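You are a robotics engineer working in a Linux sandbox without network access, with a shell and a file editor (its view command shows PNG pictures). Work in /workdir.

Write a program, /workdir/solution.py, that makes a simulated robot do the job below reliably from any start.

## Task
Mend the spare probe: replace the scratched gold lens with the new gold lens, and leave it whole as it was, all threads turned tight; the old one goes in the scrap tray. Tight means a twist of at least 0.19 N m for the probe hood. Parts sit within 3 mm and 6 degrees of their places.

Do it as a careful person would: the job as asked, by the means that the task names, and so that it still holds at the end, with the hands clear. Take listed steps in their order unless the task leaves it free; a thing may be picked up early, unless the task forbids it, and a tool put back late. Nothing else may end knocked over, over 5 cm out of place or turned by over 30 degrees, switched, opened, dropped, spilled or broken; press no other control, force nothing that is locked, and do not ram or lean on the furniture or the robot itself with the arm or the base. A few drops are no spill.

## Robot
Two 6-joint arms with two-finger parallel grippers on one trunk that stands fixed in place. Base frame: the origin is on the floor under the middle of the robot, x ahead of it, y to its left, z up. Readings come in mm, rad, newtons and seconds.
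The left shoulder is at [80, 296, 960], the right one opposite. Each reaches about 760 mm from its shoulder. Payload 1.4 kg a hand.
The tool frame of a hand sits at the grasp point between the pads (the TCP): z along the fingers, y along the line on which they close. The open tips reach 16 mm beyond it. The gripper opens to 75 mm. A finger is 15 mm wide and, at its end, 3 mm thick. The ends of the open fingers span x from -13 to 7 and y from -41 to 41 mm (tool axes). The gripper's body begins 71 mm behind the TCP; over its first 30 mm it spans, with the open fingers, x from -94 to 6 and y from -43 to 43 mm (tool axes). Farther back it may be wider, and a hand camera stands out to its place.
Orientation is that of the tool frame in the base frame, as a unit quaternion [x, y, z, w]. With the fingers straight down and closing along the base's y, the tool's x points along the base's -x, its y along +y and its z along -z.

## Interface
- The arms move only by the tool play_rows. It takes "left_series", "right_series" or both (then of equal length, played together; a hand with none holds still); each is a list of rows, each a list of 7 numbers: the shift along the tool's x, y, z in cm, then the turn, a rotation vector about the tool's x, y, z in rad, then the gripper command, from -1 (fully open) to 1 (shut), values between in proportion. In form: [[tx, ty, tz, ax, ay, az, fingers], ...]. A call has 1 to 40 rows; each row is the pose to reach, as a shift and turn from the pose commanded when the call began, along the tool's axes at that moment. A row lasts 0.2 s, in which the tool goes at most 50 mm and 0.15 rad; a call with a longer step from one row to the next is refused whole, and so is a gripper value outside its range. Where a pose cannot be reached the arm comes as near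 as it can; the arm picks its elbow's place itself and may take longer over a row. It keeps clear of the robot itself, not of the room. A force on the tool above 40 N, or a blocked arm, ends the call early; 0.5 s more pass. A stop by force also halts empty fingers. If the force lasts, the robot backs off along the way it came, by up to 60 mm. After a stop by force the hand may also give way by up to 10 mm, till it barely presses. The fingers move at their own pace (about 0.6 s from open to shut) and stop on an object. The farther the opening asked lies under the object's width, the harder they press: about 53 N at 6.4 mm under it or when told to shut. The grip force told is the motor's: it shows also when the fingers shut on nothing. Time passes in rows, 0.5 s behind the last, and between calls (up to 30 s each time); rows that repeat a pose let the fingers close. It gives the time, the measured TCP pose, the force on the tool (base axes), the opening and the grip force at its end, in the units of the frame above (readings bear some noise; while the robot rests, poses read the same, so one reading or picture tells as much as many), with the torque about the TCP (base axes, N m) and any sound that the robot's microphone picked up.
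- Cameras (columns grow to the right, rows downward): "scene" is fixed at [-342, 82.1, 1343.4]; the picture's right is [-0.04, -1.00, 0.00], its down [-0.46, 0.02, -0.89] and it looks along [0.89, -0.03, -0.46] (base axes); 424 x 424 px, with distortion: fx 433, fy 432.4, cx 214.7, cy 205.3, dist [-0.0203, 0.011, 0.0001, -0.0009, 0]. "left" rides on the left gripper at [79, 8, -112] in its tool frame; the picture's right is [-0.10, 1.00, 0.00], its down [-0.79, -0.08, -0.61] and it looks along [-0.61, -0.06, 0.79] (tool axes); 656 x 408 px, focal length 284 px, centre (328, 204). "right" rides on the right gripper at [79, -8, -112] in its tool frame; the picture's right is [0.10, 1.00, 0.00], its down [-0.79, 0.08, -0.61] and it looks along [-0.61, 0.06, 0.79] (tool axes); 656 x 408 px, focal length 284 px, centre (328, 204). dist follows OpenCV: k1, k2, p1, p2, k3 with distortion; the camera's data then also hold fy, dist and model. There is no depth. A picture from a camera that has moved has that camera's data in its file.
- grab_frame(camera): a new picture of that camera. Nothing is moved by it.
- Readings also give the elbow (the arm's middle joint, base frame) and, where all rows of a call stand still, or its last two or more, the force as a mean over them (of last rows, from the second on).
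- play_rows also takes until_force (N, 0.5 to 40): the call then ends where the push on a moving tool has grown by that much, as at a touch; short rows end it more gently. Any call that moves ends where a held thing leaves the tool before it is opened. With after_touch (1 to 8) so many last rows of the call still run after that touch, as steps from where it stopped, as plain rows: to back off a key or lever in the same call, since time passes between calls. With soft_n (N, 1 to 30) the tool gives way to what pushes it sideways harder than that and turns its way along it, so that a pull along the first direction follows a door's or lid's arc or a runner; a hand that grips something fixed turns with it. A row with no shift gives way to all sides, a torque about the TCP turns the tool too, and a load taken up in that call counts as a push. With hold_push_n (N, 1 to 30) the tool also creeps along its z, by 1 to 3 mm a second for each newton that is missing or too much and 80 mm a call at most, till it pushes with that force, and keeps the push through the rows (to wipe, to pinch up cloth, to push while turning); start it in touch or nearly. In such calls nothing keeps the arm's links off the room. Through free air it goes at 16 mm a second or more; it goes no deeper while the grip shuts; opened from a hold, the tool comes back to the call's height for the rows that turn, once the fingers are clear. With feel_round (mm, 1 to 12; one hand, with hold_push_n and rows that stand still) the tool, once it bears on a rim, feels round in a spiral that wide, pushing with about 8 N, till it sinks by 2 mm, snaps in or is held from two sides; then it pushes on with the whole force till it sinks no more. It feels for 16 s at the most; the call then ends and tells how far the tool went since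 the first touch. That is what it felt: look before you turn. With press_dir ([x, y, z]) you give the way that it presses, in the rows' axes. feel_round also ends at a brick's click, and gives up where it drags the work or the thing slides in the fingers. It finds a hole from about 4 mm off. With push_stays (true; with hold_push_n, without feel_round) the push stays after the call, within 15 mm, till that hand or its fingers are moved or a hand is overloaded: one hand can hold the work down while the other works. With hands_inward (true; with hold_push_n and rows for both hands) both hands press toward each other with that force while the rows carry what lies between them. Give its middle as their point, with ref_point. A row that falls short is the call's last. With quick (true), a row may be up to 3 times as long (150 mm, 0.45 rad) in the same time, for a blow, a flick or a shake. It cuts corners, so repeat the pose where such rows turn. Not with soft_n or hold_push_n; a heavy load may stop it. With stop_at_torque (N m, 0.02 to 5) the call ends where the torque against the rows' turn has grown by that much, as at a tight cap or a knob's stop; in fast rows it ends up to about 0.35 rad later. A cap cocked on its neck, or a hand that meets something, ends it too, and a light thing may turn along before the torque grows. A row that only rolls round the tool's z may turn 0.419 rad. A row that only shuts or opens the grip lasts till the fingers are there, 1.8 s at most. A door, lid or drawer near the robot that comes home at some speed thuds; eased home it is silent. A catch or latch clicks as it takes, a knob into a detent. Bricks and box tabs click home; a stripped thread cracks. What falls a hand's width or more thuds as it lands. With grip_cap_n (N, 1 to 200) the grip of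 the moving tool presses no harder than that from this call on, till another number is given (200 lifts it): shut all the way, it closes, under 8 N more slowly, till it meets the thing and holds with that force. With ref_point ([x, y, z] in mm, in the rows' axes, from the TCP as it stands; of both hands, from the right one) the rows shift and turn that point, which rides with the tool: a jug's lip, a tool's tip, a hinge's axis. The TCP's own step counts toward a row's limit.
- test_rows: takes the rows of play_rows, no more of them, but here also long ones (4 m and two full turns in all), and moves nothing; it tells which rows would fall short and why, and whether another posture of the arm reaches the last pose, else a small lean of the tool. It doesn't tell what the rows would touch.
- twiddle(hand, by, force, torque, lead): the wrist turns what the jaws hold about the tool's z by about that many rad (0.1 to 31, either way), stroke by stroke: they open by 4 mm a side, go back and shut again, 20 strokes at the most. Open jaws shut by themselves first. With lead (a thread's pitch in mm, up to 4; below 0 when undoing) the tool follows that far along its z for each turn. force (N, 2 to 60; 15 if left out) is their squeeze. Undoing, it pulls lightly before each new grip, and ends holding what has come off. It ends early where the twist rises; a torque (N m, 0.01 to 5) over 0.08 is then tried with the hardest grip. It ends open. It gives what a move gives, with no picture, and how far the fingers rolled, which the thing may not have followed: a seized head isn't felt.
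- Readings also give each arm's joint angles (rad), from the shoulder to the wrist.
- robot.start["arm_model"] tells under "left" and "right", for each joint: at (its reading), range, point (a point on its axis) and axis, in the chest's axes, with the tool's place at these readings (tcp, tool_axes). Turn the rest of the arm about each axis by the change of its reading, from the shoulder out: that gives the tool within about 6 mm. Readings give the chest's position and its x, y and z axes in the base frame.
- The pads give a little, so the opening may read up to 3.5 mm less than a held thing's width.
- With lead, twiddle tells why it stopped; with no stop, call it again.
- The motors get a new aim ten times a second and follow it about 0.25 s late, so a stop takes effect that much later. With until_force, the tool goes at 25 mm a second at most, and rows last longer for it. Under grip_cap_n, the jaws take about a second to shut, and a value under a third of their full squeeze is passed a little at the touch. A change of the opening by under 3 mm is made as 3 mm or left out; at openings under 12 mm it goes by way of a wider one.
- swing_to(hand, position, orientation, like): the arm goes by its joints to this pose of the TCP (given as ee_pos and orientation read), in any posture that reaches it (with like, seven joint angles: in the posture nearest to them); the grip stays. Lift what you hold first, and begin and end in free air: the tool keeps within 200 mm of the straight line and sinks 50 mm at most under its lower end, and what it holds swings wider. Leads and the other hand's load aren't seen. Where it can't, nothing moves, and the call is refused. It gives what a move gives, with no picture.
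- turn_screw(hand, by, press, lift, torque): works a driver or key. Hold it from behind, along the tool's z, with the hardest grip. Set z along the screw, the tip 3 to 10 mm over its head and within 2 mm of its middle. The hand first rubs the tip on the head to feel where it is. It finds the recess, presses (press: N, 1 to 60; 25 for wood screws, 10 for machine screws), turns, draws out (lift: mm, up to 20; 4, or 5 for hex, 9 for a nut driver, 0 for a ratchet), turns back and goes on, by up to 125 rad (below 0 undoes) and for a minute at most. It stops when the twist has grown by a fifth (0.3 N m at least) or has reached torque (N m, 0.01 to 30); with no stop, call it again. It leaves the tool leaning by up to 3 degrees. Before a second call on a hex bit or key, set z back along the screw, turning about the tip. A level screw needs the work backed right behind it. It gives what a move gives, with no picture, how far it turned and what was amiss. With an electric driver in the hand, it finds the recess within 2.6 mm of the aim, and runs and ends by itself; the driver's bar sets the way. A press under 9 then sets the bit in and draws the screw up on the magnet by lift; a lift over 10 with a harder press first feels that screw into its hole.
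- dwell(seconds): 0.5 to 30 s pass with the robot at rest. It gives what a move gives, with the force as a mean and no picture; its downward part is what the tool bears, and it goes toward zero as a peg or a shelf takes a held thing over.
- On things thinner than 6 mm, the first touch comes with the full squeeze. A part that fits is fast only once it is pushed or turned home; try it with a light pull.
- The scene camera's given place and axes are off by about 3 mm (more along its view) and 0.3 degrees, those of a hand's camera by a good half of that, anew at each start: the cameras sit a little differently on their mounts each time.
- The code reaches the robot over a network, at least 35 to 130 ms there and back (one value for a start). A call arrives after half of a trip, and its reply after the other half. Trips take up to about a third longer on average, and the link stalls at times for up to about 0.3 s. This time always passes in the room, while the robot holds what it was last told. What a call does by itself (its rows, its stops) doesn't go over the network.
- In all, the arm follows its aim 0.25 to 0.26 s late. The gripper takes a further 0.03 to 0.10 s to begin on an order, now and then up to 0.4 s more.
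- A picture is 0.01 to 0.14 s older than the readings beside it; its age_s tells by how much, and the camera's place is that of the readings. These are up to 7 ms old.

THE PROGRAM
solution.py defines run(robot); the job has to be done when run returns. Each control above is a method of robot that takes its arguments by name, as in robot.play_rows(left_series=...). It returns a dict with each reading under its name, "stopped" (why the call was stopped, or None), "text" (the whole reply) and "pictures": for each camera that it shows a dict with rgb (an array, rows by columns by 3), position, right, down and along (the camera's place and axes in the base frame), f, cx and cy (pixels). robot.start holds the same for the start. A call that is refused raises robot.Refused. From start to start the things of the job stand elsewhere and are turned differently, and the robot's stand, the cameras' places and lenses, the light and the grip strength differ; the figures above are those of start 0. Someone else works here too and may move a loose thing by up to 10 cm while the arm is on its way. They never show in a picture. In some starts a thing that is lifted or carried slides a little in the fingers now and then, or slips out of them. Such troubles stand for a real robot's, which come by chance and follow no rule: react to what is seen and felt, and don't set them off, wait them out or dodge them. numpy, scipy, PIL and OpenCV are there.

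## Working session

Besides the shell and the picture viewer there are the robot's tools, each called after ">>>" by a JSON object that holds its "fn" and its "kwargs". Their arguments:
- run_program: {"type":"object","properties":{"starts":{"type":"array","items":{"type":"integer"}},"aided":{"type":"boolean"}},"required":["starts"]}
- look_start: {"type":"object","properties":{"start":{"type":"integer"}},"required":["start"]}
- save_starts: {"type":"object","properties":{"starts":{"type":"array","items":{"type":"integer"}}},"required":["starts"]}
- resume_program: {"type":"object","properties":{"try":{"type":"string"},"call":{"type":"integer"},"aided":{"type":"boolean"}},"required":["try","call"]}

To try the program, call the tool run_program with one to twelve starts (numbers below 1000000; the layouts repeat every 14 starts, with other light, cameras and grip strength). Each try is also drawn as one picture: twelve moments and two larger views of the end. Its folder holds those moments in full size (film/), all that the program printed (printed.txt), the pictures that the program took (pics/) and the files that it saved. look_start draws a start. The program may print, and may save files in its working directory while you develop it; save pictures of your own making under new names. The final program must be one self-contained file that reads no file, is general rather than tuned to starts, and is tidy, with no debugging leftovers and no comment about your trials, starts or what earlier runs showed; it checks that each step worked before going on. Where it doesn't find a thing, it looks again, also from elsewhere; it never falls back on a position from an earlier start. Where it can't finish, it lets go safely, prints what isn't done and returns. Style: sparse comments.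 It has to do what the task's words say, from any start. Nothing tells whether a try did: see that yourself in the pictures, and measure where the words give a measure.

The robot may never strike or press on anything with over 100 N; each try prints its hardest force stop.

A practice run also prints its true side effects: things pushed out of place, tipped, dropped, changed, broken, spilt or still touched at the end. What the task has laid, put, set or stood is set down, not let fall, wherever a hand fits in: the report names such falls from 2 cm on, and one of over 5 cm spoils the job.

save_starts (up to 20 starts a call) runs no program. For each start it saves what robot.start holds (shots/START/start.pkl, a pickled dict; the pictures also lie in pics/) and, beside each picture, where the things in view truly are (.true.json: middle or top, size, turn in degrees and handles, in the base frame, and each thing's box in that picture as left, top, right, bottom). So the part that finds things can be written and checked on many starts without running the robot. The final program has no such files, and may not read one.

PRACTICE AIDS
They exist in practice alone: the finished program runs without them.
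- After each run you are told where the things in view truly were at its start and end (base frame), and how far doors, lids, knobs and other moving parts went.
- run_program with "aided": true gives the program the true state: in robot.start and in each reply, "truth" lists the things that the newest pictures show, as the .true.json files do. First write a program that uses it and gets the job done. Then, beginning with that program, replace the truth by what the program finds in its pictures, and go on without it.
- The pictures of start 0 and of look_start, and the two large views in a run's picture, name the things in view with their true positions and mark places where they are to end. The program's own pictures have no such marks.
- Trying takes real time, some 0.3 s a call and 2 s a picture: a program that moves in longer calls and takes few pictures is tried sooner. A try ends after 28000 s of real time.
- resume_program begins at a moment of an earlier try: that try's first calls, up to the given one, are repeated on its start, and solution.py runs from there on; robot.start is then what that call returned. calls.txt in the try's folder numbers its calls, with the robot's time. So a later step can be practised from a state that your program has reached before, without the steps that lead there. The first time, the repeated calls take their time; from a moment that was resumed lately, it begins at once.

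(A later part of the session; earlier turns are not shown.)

```bash
cd /workdir; ls; wc -l src/*.py dev/*.py; cat dev/build.sh
```

```text
dev
mont.py
pics
runs
shots
solution.py
src
start0
view
  245 src/p1_arm.py
  365 src/p2_eye.py
  486 src/p3_job.py
   17 dev/an1.py
   15 dev/an2.py
   14 dev/an3.py
    7 dev/an4.py
   57 dev/ba.py
  134 dev/base.py
   95 dev/dbg.py
   25 dev/e1.py
  125 dev/edge.py
   36 dev/geo.py
   35 dev/kin.py
   19 dev/mont.py
   56 dev/quick.py
   18 dev/t_find.py
   24 dev/t_reach.py
   14 dev/t_table.py
   19 dev/ws.py
 1806 total
#!/bin/bash
cd /workdir
{ cat src/p1_arm.py; echo; cat src/p2_eye.py; echo; cat src/p3_job.py; for f in "$@"; do cat dev/$f.py; done; } > solution.py
python3 -c "import ast;ast.parse(open('solution.py').read())"
```

```bash
cd /workdir; cat src/p1_arm.py
```

```text
"""Replaces the scratched gold lens of the spare probe, with the left arm and its hand camera.

Lengths are in mm, poses are 4x4 matrices in the base frame. A part's own frame sits at the
middle of its top, with z along its axis.
"""
import itertools

import cv2
import numpy as np
from numpy.linalg import inv, norm
from scipy.spatial.transform import Rotation

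TABLE = 740.0
UP = np.array([0.0, 0.0, 1.0])


class Trouble(Exception):
    """A step did not work."""


def turn(w):
    return cv2.Rodrigues(np.asarray(w, float))[0]


def angle_of(R):
    return Rotation.from_matrix(R).as_rotvec()


def pose(p, R=np.eye(3)):
    T = np.eye(4)
    T[:3, :3], T[:3, 3] = R, p
    return T


def apply(T, X):
    return np.asarray(X, float) @ T[:3, :3].T + T[:3, 3]


def nudged(T, d):
    return pose(T[:3, 3] + d[:3], turn(d[3:]) @ T[:3, :3])


def raised(T, dz):
    return pose(T[:3, 3] + dz * UP, T[:3, :3])


def gap(A, B):
    """The shift and turn that take pose B to pose A."""
    return np.r_[A[:3, 3] - B[:3, 3], angle_of(A[:3, :3] @ B[:3, :3].T)]


def lean(T):
    return np.degrees(np.arccos(np.clip(T[2, 2], -1, 1)))


def facing(heading, pitch):
    """The tool's axes for level jaws, with the fingers leaning from plumb toward the heading."""
    return turn(UP * heading) @ turn([0, -pitch, 0]) @ np.diag([-1.0, 1.0, -1.0])


def read_pose(reply, hand):
    return pose(reply[hand + "_ee_pos"], Rotation.from_quat(reply[hand + "_orientation"]).as_matrix())


def row(start, goal, grip):
    step = inv(start) @ goal
    return [float(v) for v in (*step[:3, 3] / 10, *angle_of(step[:3, :3]), grip)]


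# ---------------------------------------------------------------- the arm

JOINTS = [0, 1, 3, 4, 5, 6]
FRICTION = np.array([8, 30, 18, 21, 19, 15]) / 1000  # how far a joint's aim leads it, rad
LEVER = np.array([480, 450, 400, 240, 170, 40.0])
EFFORT = np.array([110, 70, 110, 25, 25, 5.0])
CARE = np.array([1, 1, 0.5, 45, 45, 25])


class Chain:
    def __init__(self, start):
        model, chest = start["arm_model"]["left"], np.array(start["chest position"])
        self.at = np.array(model["at"])[JOINTS]
        self.low, self.high = np.array(model["range"])[JOINTS].T
        self.point = np.array(model["point"])[JOINTS] + chest
        self.axis = np.array(model["axis"])[JOINTS]
        self.axis /= norm(self.axis, axis=1)[:, None]
        self.tool = pose(model["tcp"] + chest, Rotation.from_matrix(np.transpose(model["tool_axes"])).as_matrix())

    def forward(self, q):
        """The tool's pose and its Jacobian."""
        T, axes, points = np.eye(4), [], []
        for axis, point, angle in zip(self.axis, self.point, q - self.at):
            axes.append(T[:3, :3] @ axis)
            points.append(apply(T, point))
            R = turn(axis * angle)
            T = T @ pose(point - R @ point, R)
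        T = T @ self.tool
        return T, np.vstack([np.cross(axes, T[:3, 3] - points).T, np.transpose(axes)])

    def pose(self, q):
        return self.forward(q)[0]

    def solve(self, goal, q):
        """The joint angles for a pose, near q, or None."""
        for _ in range(40):
            T, J = self.forward(q)
            step = np.linalg.lstsq(J, gap(goal, T), rcond=None)[0]
            if np.abs(step).max() < 1e-5:
                return q
            q = q + step * min(1, 0.3 / np.abs(step).max())
            q[2] = max(q[2], 0.3)
        return None

    def bearing(self, p):
        return np.arctan2(p[1] - self.point[0, 1], p[0] - self.point[0, 0])

    def distance(self, p):
        return norm(p[:2] - self.point[0, :2])

    def room(self, q):
        """How far a posture is from the joints' ends and from a straight elbow, rad."""
        return -1.0 if q is None else min((q - self.low).min(), (self.high - q).min(), (q[2] - 0.5) / 2)


class Arm:
    """Moves the left arm joint by joint, leading each joint by what its friction takes."""

    def __init__(self, robot):
        self.robot = robot
        self.chain = Chain(robot.start)
        self.error = np.zeros(6)
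        self.lead = np.array([-FRICTION, FRICTION])
        self.grip = -1.0
        self.take(robot.start)
        self.aim = self.q.copy()

    def take(self, reply):
        self.reading = read_pose(reply, "left")
        self.width = reply["left_gripper_width"]
        self.twist = -np.dot(reply["left_ft_torque"], self.reading[:3, 2])
        q = np.array(reply["left_joint angles"])[JOINTS]
        T, J = self.chain.forward(q)
        self.q = q + J[:3].T @ np.linalg.solve(J[:3] @ J[:3].T + 3e4 * np.eye(3), gap(self.reading, T)[:3])

    @property
    def tool(self):
        return self.chain.pose(self.q + self.error)

    def solve(self, goal, near=None):
        if near is None:
            bearing = self.chain.bearing(goal[:3, 3])
            roll = np.arctan2(goal[1, 1], goal[0, 1]) - np.pi / 2 - bearing
            near = np.array([-bearing, 0.7, 1.3, 0.9, 1.57, (roll + np.pi) % (2 * np.pi) - np.pi])
        q = self.chain.solve(goal, near + self.error)
        return None if q is None else q - self.error

    def room(self, goal):
        return self.chain.room(self.solve(goal))

    def play(self, aims, **options):
        """Plays joint aims as rows; tells whether they all ran."""
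        path = [self.aim]
        for aim in aims:
            aim = np.clip(aim, self.chain.low + 0.01, self.chain.high - 0.01)
            step = gap(self.chain.pose(aim), self.chain.pose(path[-1]))
            n = 1 + int(max(norm(step[:3]) / 42, norm(step[3:]) / 0.135))
            path += list(np.linspace(path[-1], aim, n + 1)[1:])
        for i in range(1, len(path), 40):
            start, part = self.chain.pose(self.aim), path[i:i + 40]
            reply = self.robot.play_rows(left_series=[row(start, self.chain.pose(q), self.grip) for q in part], **options)
            self.take(reply)
            self.aim = part[-1]
            if reply["stopped"] or "out of reach" in reply["text"]:
                self.aim = self.q.copy()
                return False
        return True

    def leads(self, way):
        return self.lead.mean(0) + way * (self.lead[1] - self.lead[0]) / 2

    def follow(self, goals, **options):
        qs = [self.q]
        for goal in goals:
            qs.append(self.solve(goal, qs[-1]))
            if qs[-1] is None:
                raise Trouble("a place is out of the arm's reach")
        ways = np.clip(np.diff(qs, axis=0) * LEVER * len(goals) / 1.5, -1, 1)
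        aims = [self.q + 0.7 * self.leads(ways[0])] + [q + self.leads(way) for q, way in zip(qs[1:], ways)]
        return self.play(aims + aims[-1:], **options)

    def move(self, goal, step=20.0):
        start = self.tool
        d = gap(goal, start)
        n = 2 + int(max(norm(d[:3]) / step, norm(d[3:]) / 0.1))
        return self.follow([nudged(start, d * k / n) for k in range(1, n + 1)])

    def creep(self, goal):
        """Takes one small step toward a pose with as few joints as will do, and learns their friction."""
        T, J = self.chain.forward(self.q + self.error)
        miss, J = gap(goal, T) * CARE, J * CARE[:, None]
        best = None
        for moving in itertools.product((0, 1), repeat=6):
            A = J * moving
            d = np.linalg.solve(A.T @ A + np.diag(EFFORT * 0.05) ** 2, A.T @ miss)
            cost = norm(miss - A @ d) ** 2 + np.dot(moving, (EFFORT * 0.005) ** 2)
            if best is None or cost < best[0]:
                best = cost, d
        d, start, before = best[1], self.aim, self.q
        way = np.sign(d)
        aim = self.q + self.leads(way) + 0.8 * d
        self.play([start + (aim - start) * k for k in (0.5, 0.8, 1, 1, 1)])
        for j in np.flatnonzero(way):
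            seen = way[j] * (self.aim - self.q)[j] + 0.001 * (way[j] * (self.q - before)[j] < 0.001)
            self.lead[int(way[j] > 0), j] = way[j] * np.clip(seen, 0.3 * FRICTION[j] - 0.004, 1.5 * FRICTION[j] + 0.02)

    def settle(self, goal, within=0.7, tries=8):
        for _ in range(tries):
            miss = gap(goal, self.tool) * CARE
            if norm(miss[:3]) < within and norm(miss[3:]) < 0.6 + within / 3:
                return
            self.creep(goal)

    def glide(self, goal, step, push=4.5):
        """Creeps straight up or down to a pose; False where something holds the tool back."""
        way, short, lead = np.sign(goal[2, 3] - self.tool[2, 3]), 0.0, self.lead.copy()
        while (left := way * (goal[2, 3] - self.tool[2, 3])) > 0.7:
            ask, z = min(step, max(left, 1.2)), self.tool[2, 3]
            self.creep(raised(goal, way * (ask - left)))
            short = max(0.0, short + 0.65 * ask - way * (self.tool[2, 3] - z))
            log("glide", gap(self.tool, goal)[:3], short)
            if short == 0:
                lead = self.lead.copy()
            if short > push:
                self.lead = lead
                return False
        return True

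    def relax(self):
        self.play([self.q + self.leads(0)] * 2)

    def jaws(self, width, force=200):
        self.grip = 1 - width / 37.5
        self.play([self.aim], grip_cap_n=force)
```

```bash
cd /workdir; cat src/p2_eye.py
```

```text
# ---------------------------------------------------------------- shapes

def circle(z, r, n, at=(0, 0)):
    a = (np.arange(n) + 0.5) * 2 * np.pi / n
    return np.c_[at[0] + r * np.cos(a), at[1] + r * np.sin(a), np.full(n, z)], np.c_[-np.sin(a), np.cos(a), 0 * a]


def line(p, q, n):
    p, q = np.array(p, float), np.array(q, float)
    return np.linspace(p, q, n + 2)[1:-1], np.tile((q - p) / norm(q - p), (n, 1))


class Shape:
    """A turned part: solids (z0, z1, r0, r1), rims (z, r) and straight flanks (z0, z1, r)."""

    def __init__(self, solids, rims=(), flanks=()):
        self.solids, self.rims, self.flanks = list(solids), list(rims), list(flanks)

    def put(self, other, z, seen=True):
        self.solids += [(a + z, b + z, r, s) for a, b, r, s in other.solids]
        if seen:
            self.rims += [(a + z, r) for a, r in other.rims]
            self.flanks += [(a + z, b + z, r) for a, b, r in other.flanks]
        return self

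    def curves(self, eye):
        found = [circle(z, r, 48) for z, r in self.rims]
        for z0, z1, r in self.flanks:
            for side in (-1, 1):
                a = np.arctan2(eye[1], eye[0]) + side * np.arccos(min(0.99, r / norm(eye[:2])))
                x, y = r * np.cos(a), r * np.sin(a)
                found.append(line([x, y, z0], [x, y, z1], int((z1 - z0) / 3)))
        return found

    def edges(self, eye):
        """Points on the edges that are seen from the eye, and the edges' directions."""
        X, D = (np.vstack(part) for part in zip(*self.curves(eye)))
        z, r = np.hstack([np.linspace([z0, r0], [z1, r1], 2 + int((z1 - z0) / 1.5)).T for z0, z1, r0, r1 in self.solids])
        rise = z - X[:, 2:]
        ray = X[:, None, :2] + (rise / (eye[2] - X[:, 2:]))[..., None] * (eye[:2] - X[:, None, :2])
        margin = np.where(norm(X[:, :2], axis=1, keepdims=True) > 28, 1.2, -0.15)
        seen = ~((rise > 0.3) & (norm(ray, axis=2) < r + margin)).any(1)
        return X[seen], D[seen]

    def hull(self):
        return np.vstack([circle(z, r, 24)[0] for z0, z1, r0, r1 in self.solids for z, r in ((z0, r0), (z1, r1))])


PLATE, PLATE_TOP = np.array([44.3, 34.4]), 6.7
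SCREWS = np.array([[1, 1], [-1, 1], [-1, -1], [1, -1]]) * [36.15, 26.1]
SEAT, RING_STEP, SPIGOT = 74.7, 15.0, 6.0
HOOD_TOP, HOOD_HEIGHT, THREAD = 129.4, 64.8, 4.0

RING = Shape([(-15, 0, 15, 15), (-21, -15, 11, 11)], [(-0.2, 15), (-0.2, 11.3), (-15, 15)], [(-15, 0, 15)])
PAIR = Shape([(-30, 0, 15, 15), (-36, -30, 11, 11)], RING.rims + [(-30, 15)], [(-30, 0, 15)])
HOOD = Shape([(-64.8, -7.15, 22.2, 22.2), (-7.15, 0, 22.2, 14.1)],
             [(0, 8.68), (0, 14.1), (-7.15, 22.2), (-64.8, 22.2)], [(-64.8, -48, 22.2)])


class Probe(Shape):
    """The probe's fixed body, in a frame on the table under its axis."""

    def __init__(self, rings=0):
        super().__init__([(PLATE_TOP, 21.15, 26.85, 26.85), (21.15, 67, 20.75, 20.75), (67, SEAT, 20.75, 16.5)],
                         [(21.15, 26.85), (21.15, 20.75)], [(21.15, 64, 20.75)])
        if rings:
            top = SEAT + rings * RING_STEP
            self.solids += [(SEAT, top, 15, 15)]
            self.rims += [(SEAT + k * RING_STEP, 15) for k in range(rings)] + [(top - 0.2, 15), (top - 0.2, 11.3)]
            self.flanks += [(SEAT, top, 15)]

    def curves(self, eye):
        found = super().curves(eye)
        corners = np.c_[np.sign(SCREWS) * PLATE, np.full(4, PLATE_TOP)]
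        for k, screw in enumerate(SCREWS):
            found.append(line(corners[k], corners[k - 1], 12))
            X, D = circle(PLATE_TOP, 3.3, 20, screw)
            X[(X[:, :2] - screw) @ (eye[:2] - screw) < 0, 2] += 4.6
            found.append((X, D))
        return found


# ---------------------------------------------------------------- pictures

FINGER = [(5, -1, 17), (-11, -1, 17), (5, 4.5, 17), (-11, 4.5, 17), (7, -1, -71), (-70, -1, -71),
          (7, 24, -71), (-70, 24, -71), (7, 14, -30)]
HAND = [(x, y, z) for x in (7, -94) for y in (-62, 62) for z in (-66, -90)]


class View:
    """A picture of the hand camera, and where that camera was."""

    def __init__(self, picture, arm):
        self.rgb = cv2.GaussianBlur(picture["rgb"].astype(np.float32), (0, 0), 0.6)
        self.f, self.centre = picture["f"], np.array([picture["cx"], picture["cy"]])
        axes = Rotation.from_matrix(np.c_[picture["right"], picture["down"], picture["along"]]).as_matrix()
        self.camera = pose(picture["position"], axes)
        self.q, self.mount = arm.q, inv(arm.reading) @ self.camera
        self.frame = cv2.erode(np.ones(self.rgb.shape[:2], np.uint8), np.ones((7, 7)), borderValue=0)
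        self.open = self.frame.copy()
        for side in (-1, 1):
            self.cover(apply(arm.reading, np.add(FINGER, [0, arm.width / 2, 0]) * [1, side, 1]))
        self.cover(apply(arm.reading, HAND))

    def project(self, X):
        Y = apply(inv(self.camera), X)
        return self.centre + self.f * Y[..., :2] / np.maximum(Y[..., 2:], 5)

    def on_level(self, u, z):
        ray = np.c_[(np.reshape(u, (-1, 2)) - self.centre) / self.f, np.ones(np.size(u) // 2)] @ self.camera[:3, :3].T
        return self.camera[:3, 3] + ray * (z - self.camera[2, 3]) / np.minimum(ray[:, 2:], -0.02)

    def cover(self, X):
        hull = cv2.convexHull(np.round(self.project(X)).astype(np.int32))
        cv2.fillConvexPoly(self.open, hull, 0)
        cv2.polylines(self.open, [hull], True, 0, 5)

    def pick(self, image, u):
        """An image's values at some points; 0 outside it."""
        x, y = np.moveaxis(np.round(u).astype(int), -1, 0)
        inside = (x >= 0) & (x < image.shape[1]) & (y >= 0) & (y < image.shape[0])
        return image[y * inside, x * inside] * inside

    def outline(self, shape, T):
        X, D = shape.edges(apply(inv(T), self.camera[:3, 3]))
        u = self.project(apply(T, X))
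        along = self.project(apply(T, X + 0.1 * D)) - u
        along /= norm(along, axis=1)[:, None] + 1e-9
        seen = self.pick(self.open, u) > 0
        return X[seen], u[seen], along[seen] @ [[0, 1], [-1, 0]]

    def nearest_edges(self, u, normal, reach):
        d = np.arange(-reach - 1, reach + 1.01, 0.5)
        profile = 0
        for k in (-1, 0, 1):
            m = (u[:, None] + d[:, None] * normal[:, None] + k * normal[:, None, ::-1] * [1, -1]).astype(np.float32)
            profile = profile + cv2.remap(self.rgb, m[..., 0], m[..., 1], cv2.INTER_CUBIC) / 3
        slope = norm(profile[:, 2:] - profile[:, :-2], axis=2)
        left, middle, right = slope[:, :-2], slope[:, 1:-1], slope[:, 2:]
        merit = ((middle >= right) & (middle > left)) * np.minimum(middle, 30) * np.exp(-1.4 * (d[2:-2] / reach) ** 2)
        best = np.arange(len(u)), merit.argmax(1)
        a, b, c = left[best], middle[best], right[best]
        offset = d[2:-2][best[1]] + 0.25 * np.clip((a - c) / np.minimum(a - 2 * b + c, -1e-6), -1, 1)
        return u + offset[:, None] * normal, np.clip((b - 2.5) / 8, 0, 1) * (merit[best] > 0)

    def best_shift(self, shape, T, reach):
        """The sideways shift of a shape, within so many pixels, at which its edges match best."""
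        _, u, normal = self.outline(shape, T)
        pad = ((reach, reach), (reach, reach), (0, 0))
        smooth = cv2.GaussianBlur(self.rgb, (0, 0), 0.8)
        gx, gy = (np.pad(cv2.Sobel(smooth, -1, *d) / 8 * self.open[..., None], pad) for d in ((1, 0), (0, 1)))
        match = np.zeros((2 * reach + 1, 2 * reach + 1))
        for (x, y), (nx, ny) in zip(np.round(u).astype(int), normal):
            box = np.s_[y:y + 2 * reach + 1, x:x + 2 * reach + 1]
            across, along = norm(gx[box] * nx + gy[box] * ny, axis=2), norm(gx[box] * ny - gy[box] * nx, axis=2)
            match += (across - along) / (across + along + 4)
        y, x = np.unravel_index(match.argmax(), match.shape)
        depth = apply(inv(self.camera), apply(T, shape.hull().mean(0)))[2]
        return self.camera[:3, :2] @ [x - reach, y - reach] * depth / self.f

    def refine(self, shape, T, spread, d):
        prior, score = inv(spread), 0.0
        information = prior
        for reach in (6, 4, 3, 2, 2):
            X, u, normal = self.outline(shape, nudged(T, d))
            if len(X) < 30:
                return 0.0, d, spread
            edge, strength = self.nearest_edges(u, normal, reach)

            def misses(d):
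                return ((self.project(apply(nudged(T, d), X)) - edge) * normal).sum(1)

            r = misses(d)
            J = np.transpose([(misses(d + e) - r) / e.sum() for e in np.diag([1e-2] * 3 + [1e-4] * 3)])
            for k in range(5):
                weight = strength / (1 + (r / (reach / 5 * (1 + 2 * (k == 0)))) ** 2) / 0.7 ** 2
                information = prior + J.T * weight @ J
                d = d - np.linalg.solve(information, prior @ d + J.T @ (weight * r))
                r = misses(d)
            score = np.mean((np.abs(r) < 0.7) & (strength > 0.1))
        return score, d, inv(information)

    def fit(self, shape, T, spread, reach=12):
        """Fits a shape's edges near pose T. Gives the share that match, the correction and its spread."""
        best = self.refine(shape, T, spread, np.zeros(6))
        if best[0] < 0.75:
            shift = self.best_shift(shape, T, reach)
            for depth in (0, -4, 4):
                start = np.r_[shift + depth * (T[:3, 3] - self.camera[:3, 3]) / norm(T[:3, 3] - self.camera[:3, 3]), 0, 0, 0]
                best = max(best, self.refine(shape, T, spread, start), key=lambda fit: fit[0])
        return best

    def dark_spots(self):
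        """The middles of round dark spots, and their radii in pixels."""
        grey = self.rgb[..., 1]
        around = cv2.morphologyEx(grey, cv2.MORPH_CLOSE, np.ones((45, 45)))
        dark = ((grey < 0.5 * around) & (self.open > 0)).astype(np.uint8)
        spots = []
        for contour in cv2.findContours(dark, cv2.RETR_LIST, cv2.CHAIN_APPROX_NONE)[0]:
            if len(contour) >= 6:
                (x, y), (a, b), _ = cv2.fitEllipse(contour)
                if 2 < max(a, b) < 70 and min(a, b) > 0.35 * max(a, b) and cv2.contourArea(contour) > 0.6 * a * b:
                    spots.append((x, y, (max(a, b) + 1) / 2))
        return np.reshape(spots, (-1, 3))

    def spots_of(self, spots, z, radius):
        """Where the dark spots of about that radius lie on a level."""
        X = self.on_level(spots[:, :2], z)
        size = spots[:, 2] * apply(inv(self.camera), X)[:, 2] / self.f / radius
        return X[(size > 0.7) & (size < 1.45)]

    def bare_top(self, u):
        """The even, bluish region on which most of these points lie."""
        light = np.log(cv2.GaussianBlur(self.rgb, (0, 0), 1.5) + 4)
        slope = np.hypot(cv2.Sobel(light, -1, 1, 0), cv2.Sobel(light, -1, 0, 1)).max(2) / 8
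        blue = cv2.GaussianBlur(light[..., 2] - light[..., 0], (0, 0), 1.5)
        even = ((slope < 0.028) & (self.open > 0)).astype(np.uint8)
        u = u[self.pick(even, u) > 0]
        if len(u) < 10:
            return 0 * even
        even &= np.abs(blue - np.percentile(self.pick(blue, u), 65)) < 0.09
        labels = cv2.connectedComponents(cv2.morphologyEx(even, cv2.MORPH_OPEN, np.ones((3, 3))), connectivity=4)[1]
        votes = np.bincount(self.pick(labels, u))
        return np.isin(labels, 1 + np.flatnonzero(votes[1:] >= 6)).astype(np.uint8)

    def colour(self, name):
        hue, saturation, value = cv2.split(cv2.cvtColor(cv2.GaussianBlur(self.rgb, (0, 0), 0.8) / 255, cv2.COLOR_RGB2HSV))
        low, high, least = {"gold": (34, 72, 0.4), "orange": (8, 32, 0.5), "red": (335, 368, 0.4), "blue": (208, 240, 0.6)}[name]
        return (((hue - low) % 360 < high - low) & (saturation > least) & (value > 0.08) & (self.open > 0)).astype(np.uint8)

    def patches(self, name, least):
        """The outlines of a colour's patches, largest first."""
        mask = cv2.morphologyEx(self.colour(name), cv2.MORPH_CLOSE, np.ones((3, 3)))
        hulls = [cv2.convexHull(c) for c in cv2.findContours(mask, cv2.RETR_EXTERNAL, cv2.CHAIN_APPROX_SIMPLE)[0]]
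        return sorted((h[:, 0] for h in hulls if cv2.contourArea(h) > least), key=cv2.contourArea, reverse=True)

    def footprint(self, patch, z0, z1):
        """The middle, sides and heading of the upright thing that shows as this patch."""
        low, high = (cv2.convexHull(self.on_level(patch, z)[:, :2].astype(np.float32)) for z in (z0, z1))
        area, both = cv2.intersectConvexConvex(low, high)
        if area <= 0:
            return np.zeros(2), np.zeros(2), 0.0
        middle, sides, heading = cv2.minAreaRect(both)
        return np.array(middle), np.array(sides), np.radians(heading)

    def fit_box(self, patch, corners):
        """Fits the outline of a box on the table to a patch. Gives their overlap and the box's pose."""
        def painted(u):
            return cv2.fillConvexPoly(np.zeros_like(self.open), cv2.convexHull(np.round(8 * u).astype(np.int32)), 1, shift=3) & self.open

        def placed(x):
            return pose([x[0], x[1], TABLE], turn(UP * x[2] / 50))

        def overlap(x):
            box = painted(self.project(apply(placed(x), corners)))
            return cv2.countNonZero(box & seen) / max(1, cv2.countNonZero(box | seen))

        seen, best = painted(patch), (0.0, None)
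        middle = self.on_level(np.argwhere(seen).mean(0)[::-1], TABLE + corners[:, 2].mean())[0, :2]
        for yaw in np.arange(4) * np.pi / 4:
            x, step = np.r_[middle, 50 * yaw], 12.0
            while step > 0.7:
                trial = max((x + step * e for e in np.vstack([np.zeros(3), np.eye(3), -np.eye(3)])), key=overlap)
                x, step = trial, step / 2 if (trial == x).all() else step
            best = max(best, (overlap(x), placed(x)), key=lambda fit: fit[0])
        return best


def spread_of(shift, degrees, axes=np.eye(3)):
    A = np.kron(np.eye(2), axes)
    return A @ np.diag(np.r_[shift, np.radians(degrees)] ** 2) @ A.T


class Tracker:
    """A Kalman filter for the probe's place, the joints' offsets and play, and the camera's seat."""

    PLACE, OFFSET, PLAY, SEATING = np.s_[:3], np.s_[3:9], np.s_[9:15], np.s_[15:]
    SLACK = np.array([3, 1, 1.5, 2, 3, 3]) / 1000
    FIRST_GUESS = np.r_[0, 0, 0, np.array([0, -10, 15, -10, 0, 0]) / 1000, np.zeros(12)]
    FIRST_SPREAD = np.diag(np.r_[60, 60, 0.3, np.array([15, 20, 25, 45, 35, 40]) / 1000, SLACK, 2, 2, 2.5, [0.004] * 3] ** 2)

    def __init__(self, arm):
        self.arm, self.q, self.mount = arm, arm.q, None
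        self.x, self.spread = self.FIRST_GUESS, self.FIRST_SPREAD
        arm.error = self.x[self.OFFSET]

    def probe(self, x=None):
        x = self.x if x is None else x
        return pose([x[0], x[1], TABLE], turn(UP * x[2]))

    def camera(self, x=None):
        x = self.x if x is None else x
        return self.arm.chain.pose(self.arm.q + x[self.OFFSET] + x[self.PLAY]) @ self.seat(x)

    def seat(self, x=None):
        return nudged(self.mount, (self.x if x is None else x)[self.SEATING])

    def look(self):
        view = View(self.arm.robot.grab_frame(camera="left")["pictures"]["left"], self.arm)
        self.mount = view.mount if self.mount is None else self.mount
        moved, self.q = np.abs(self.arm.q - self.q), self.arm.q
        keep, noise = np.ones(21), np.zeros(21)
        keep[self.PLAY] = np.exp(-moved / 0.008)
        noise[self.PLAY] = self.SLACK ** 2 * (1.05 - keep[self.PLAY] ** 2)
        noise[self.OFFSET] = (np.array([1, 8, 8, 10, 2, 1]) / 1000 * moved[:4].max()) ** 2
        self.x, self.spread = self.x * keep, self.spread * np.outer(keep, keep) + np.diag(noise)
        self.arm.error = self.x[self.OFFSET] + self.x[self.PLAY]
        view.camera = self.camera()
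        return view

    def recall(self, view):
        """An earlier view, with its camera placed by what is known now."""
        view.camera = self.arm.chain.pose(view.q + self.x[self.OFFSET]) @ self.seat()
        return view

    def measure(self, view, shape, reach=12):
        """Fits the probe in a view; gives the share of edges that match, and the filter's new state."""
        x = self.x.copy()
        T = self.probe(x)
        J = np.transpose([gap(view.camera @ inv(self.camera(x + e)) @ self.probe(x + e), T) / 1e-5 for e in np.eye(21) * 1e-5])
        before = J @ self.spread @ J.T
        score, d, after = view.fit(shape, T, before, reach)
        gain = self.spread @ J.T @ inv(before)
        seen = inv(view.camera) @ nudged(T, d)
        for _ in range(3):
            x += gain @ gap(view.camera @ seen, view.camera @ inv(self.camera(x)) @ self.probe(x))
        return score, x, self.spread - gain @ (before - after) @ gain.T

    def accept(self, view, x, spread):
        self.x, self.spread = x, (spread + spread.T) / 2
        self.arm.error = x[self.OFFSET] + x[self.PLAY]
        view.camera = self.camera()

    def find_probe(self, view):
        """Looks for the hood's hole above two of the plate's screws."""
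        spots, tried, best = view.dark_spots(), [], (0.6,)
        screws = view.spots_of(spots, TABLE + 9, 3.7)[:, :2]
        for hole in view.spots_of(spots, TABLE + HOOD_TOP, 8.7)[:, :2]:
            near = screws[norm(screws - hole, axis=1) < 75]
            for (a, b), (m, n) in itertools.product(itertools.combinations(near, 2), itertools.permutations(SCREWS, 2)):
                yaw = np.arctan2(*(b - a)[::-1]) - np.arctan2(*(n - m)[::-1])
                middle = (a + b) / 2 - turn(UP * yaw)[:2, :2] @ (m + n) / 2
                place = np.r_[middle, (yaw + np.pi / 2) % np.pi - np.pi / 2]
                if abs(norm(b - a) / norm(n - m) - 1) > 0.12 or norm(middle - hole) > 22:
                    continue
                if any(norm((place - old) * [1, 1, 50]) < 8 for old in tried):
                    continue
                tried.append(place)
                tilt = np.r_[(hole - middle) / HOOD_TOP @ [[0, 1], [-1, 0]], 0]
                shape = Probe().put(HOOD, HOOD_TOP)
                score, d, _ = view.refine(shape, self.probe(place), spread_of([20] * 3, [5] * 3), np.r_[0, 0, 0, tilt])
                if score > best[0] and norm(d[3:5]) < 0.15 and norm(d[:3]) < 35:
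                    best = score, place, inv(view.camera) @ nudged(self.probe(place), d)
        if len(best) == 1:
            return False
        x, self.spread = np.r_[best[1], self.FIRST_GUESS[3:]], self.FIRST_SPREAD
        for _ in range(4):
            T = inv(self.camera(x)) @ self.probe(x)
            J = np.transpose([gap(inv(self.camera(x + e)) @ self.probe(x + e), T) / 1e-5 for e in np.eye(21) * 1e-5])
            x += self.spread @ J.T @ np.linalg.solve(J @ self.spread @ J.T, gap(best[2], T))
        self.accept(view, x, self.spread)
        self.accept(view, *self.measure(view, Probe().put(HOOD, HOOD_TOP))[1:])
        return True
```

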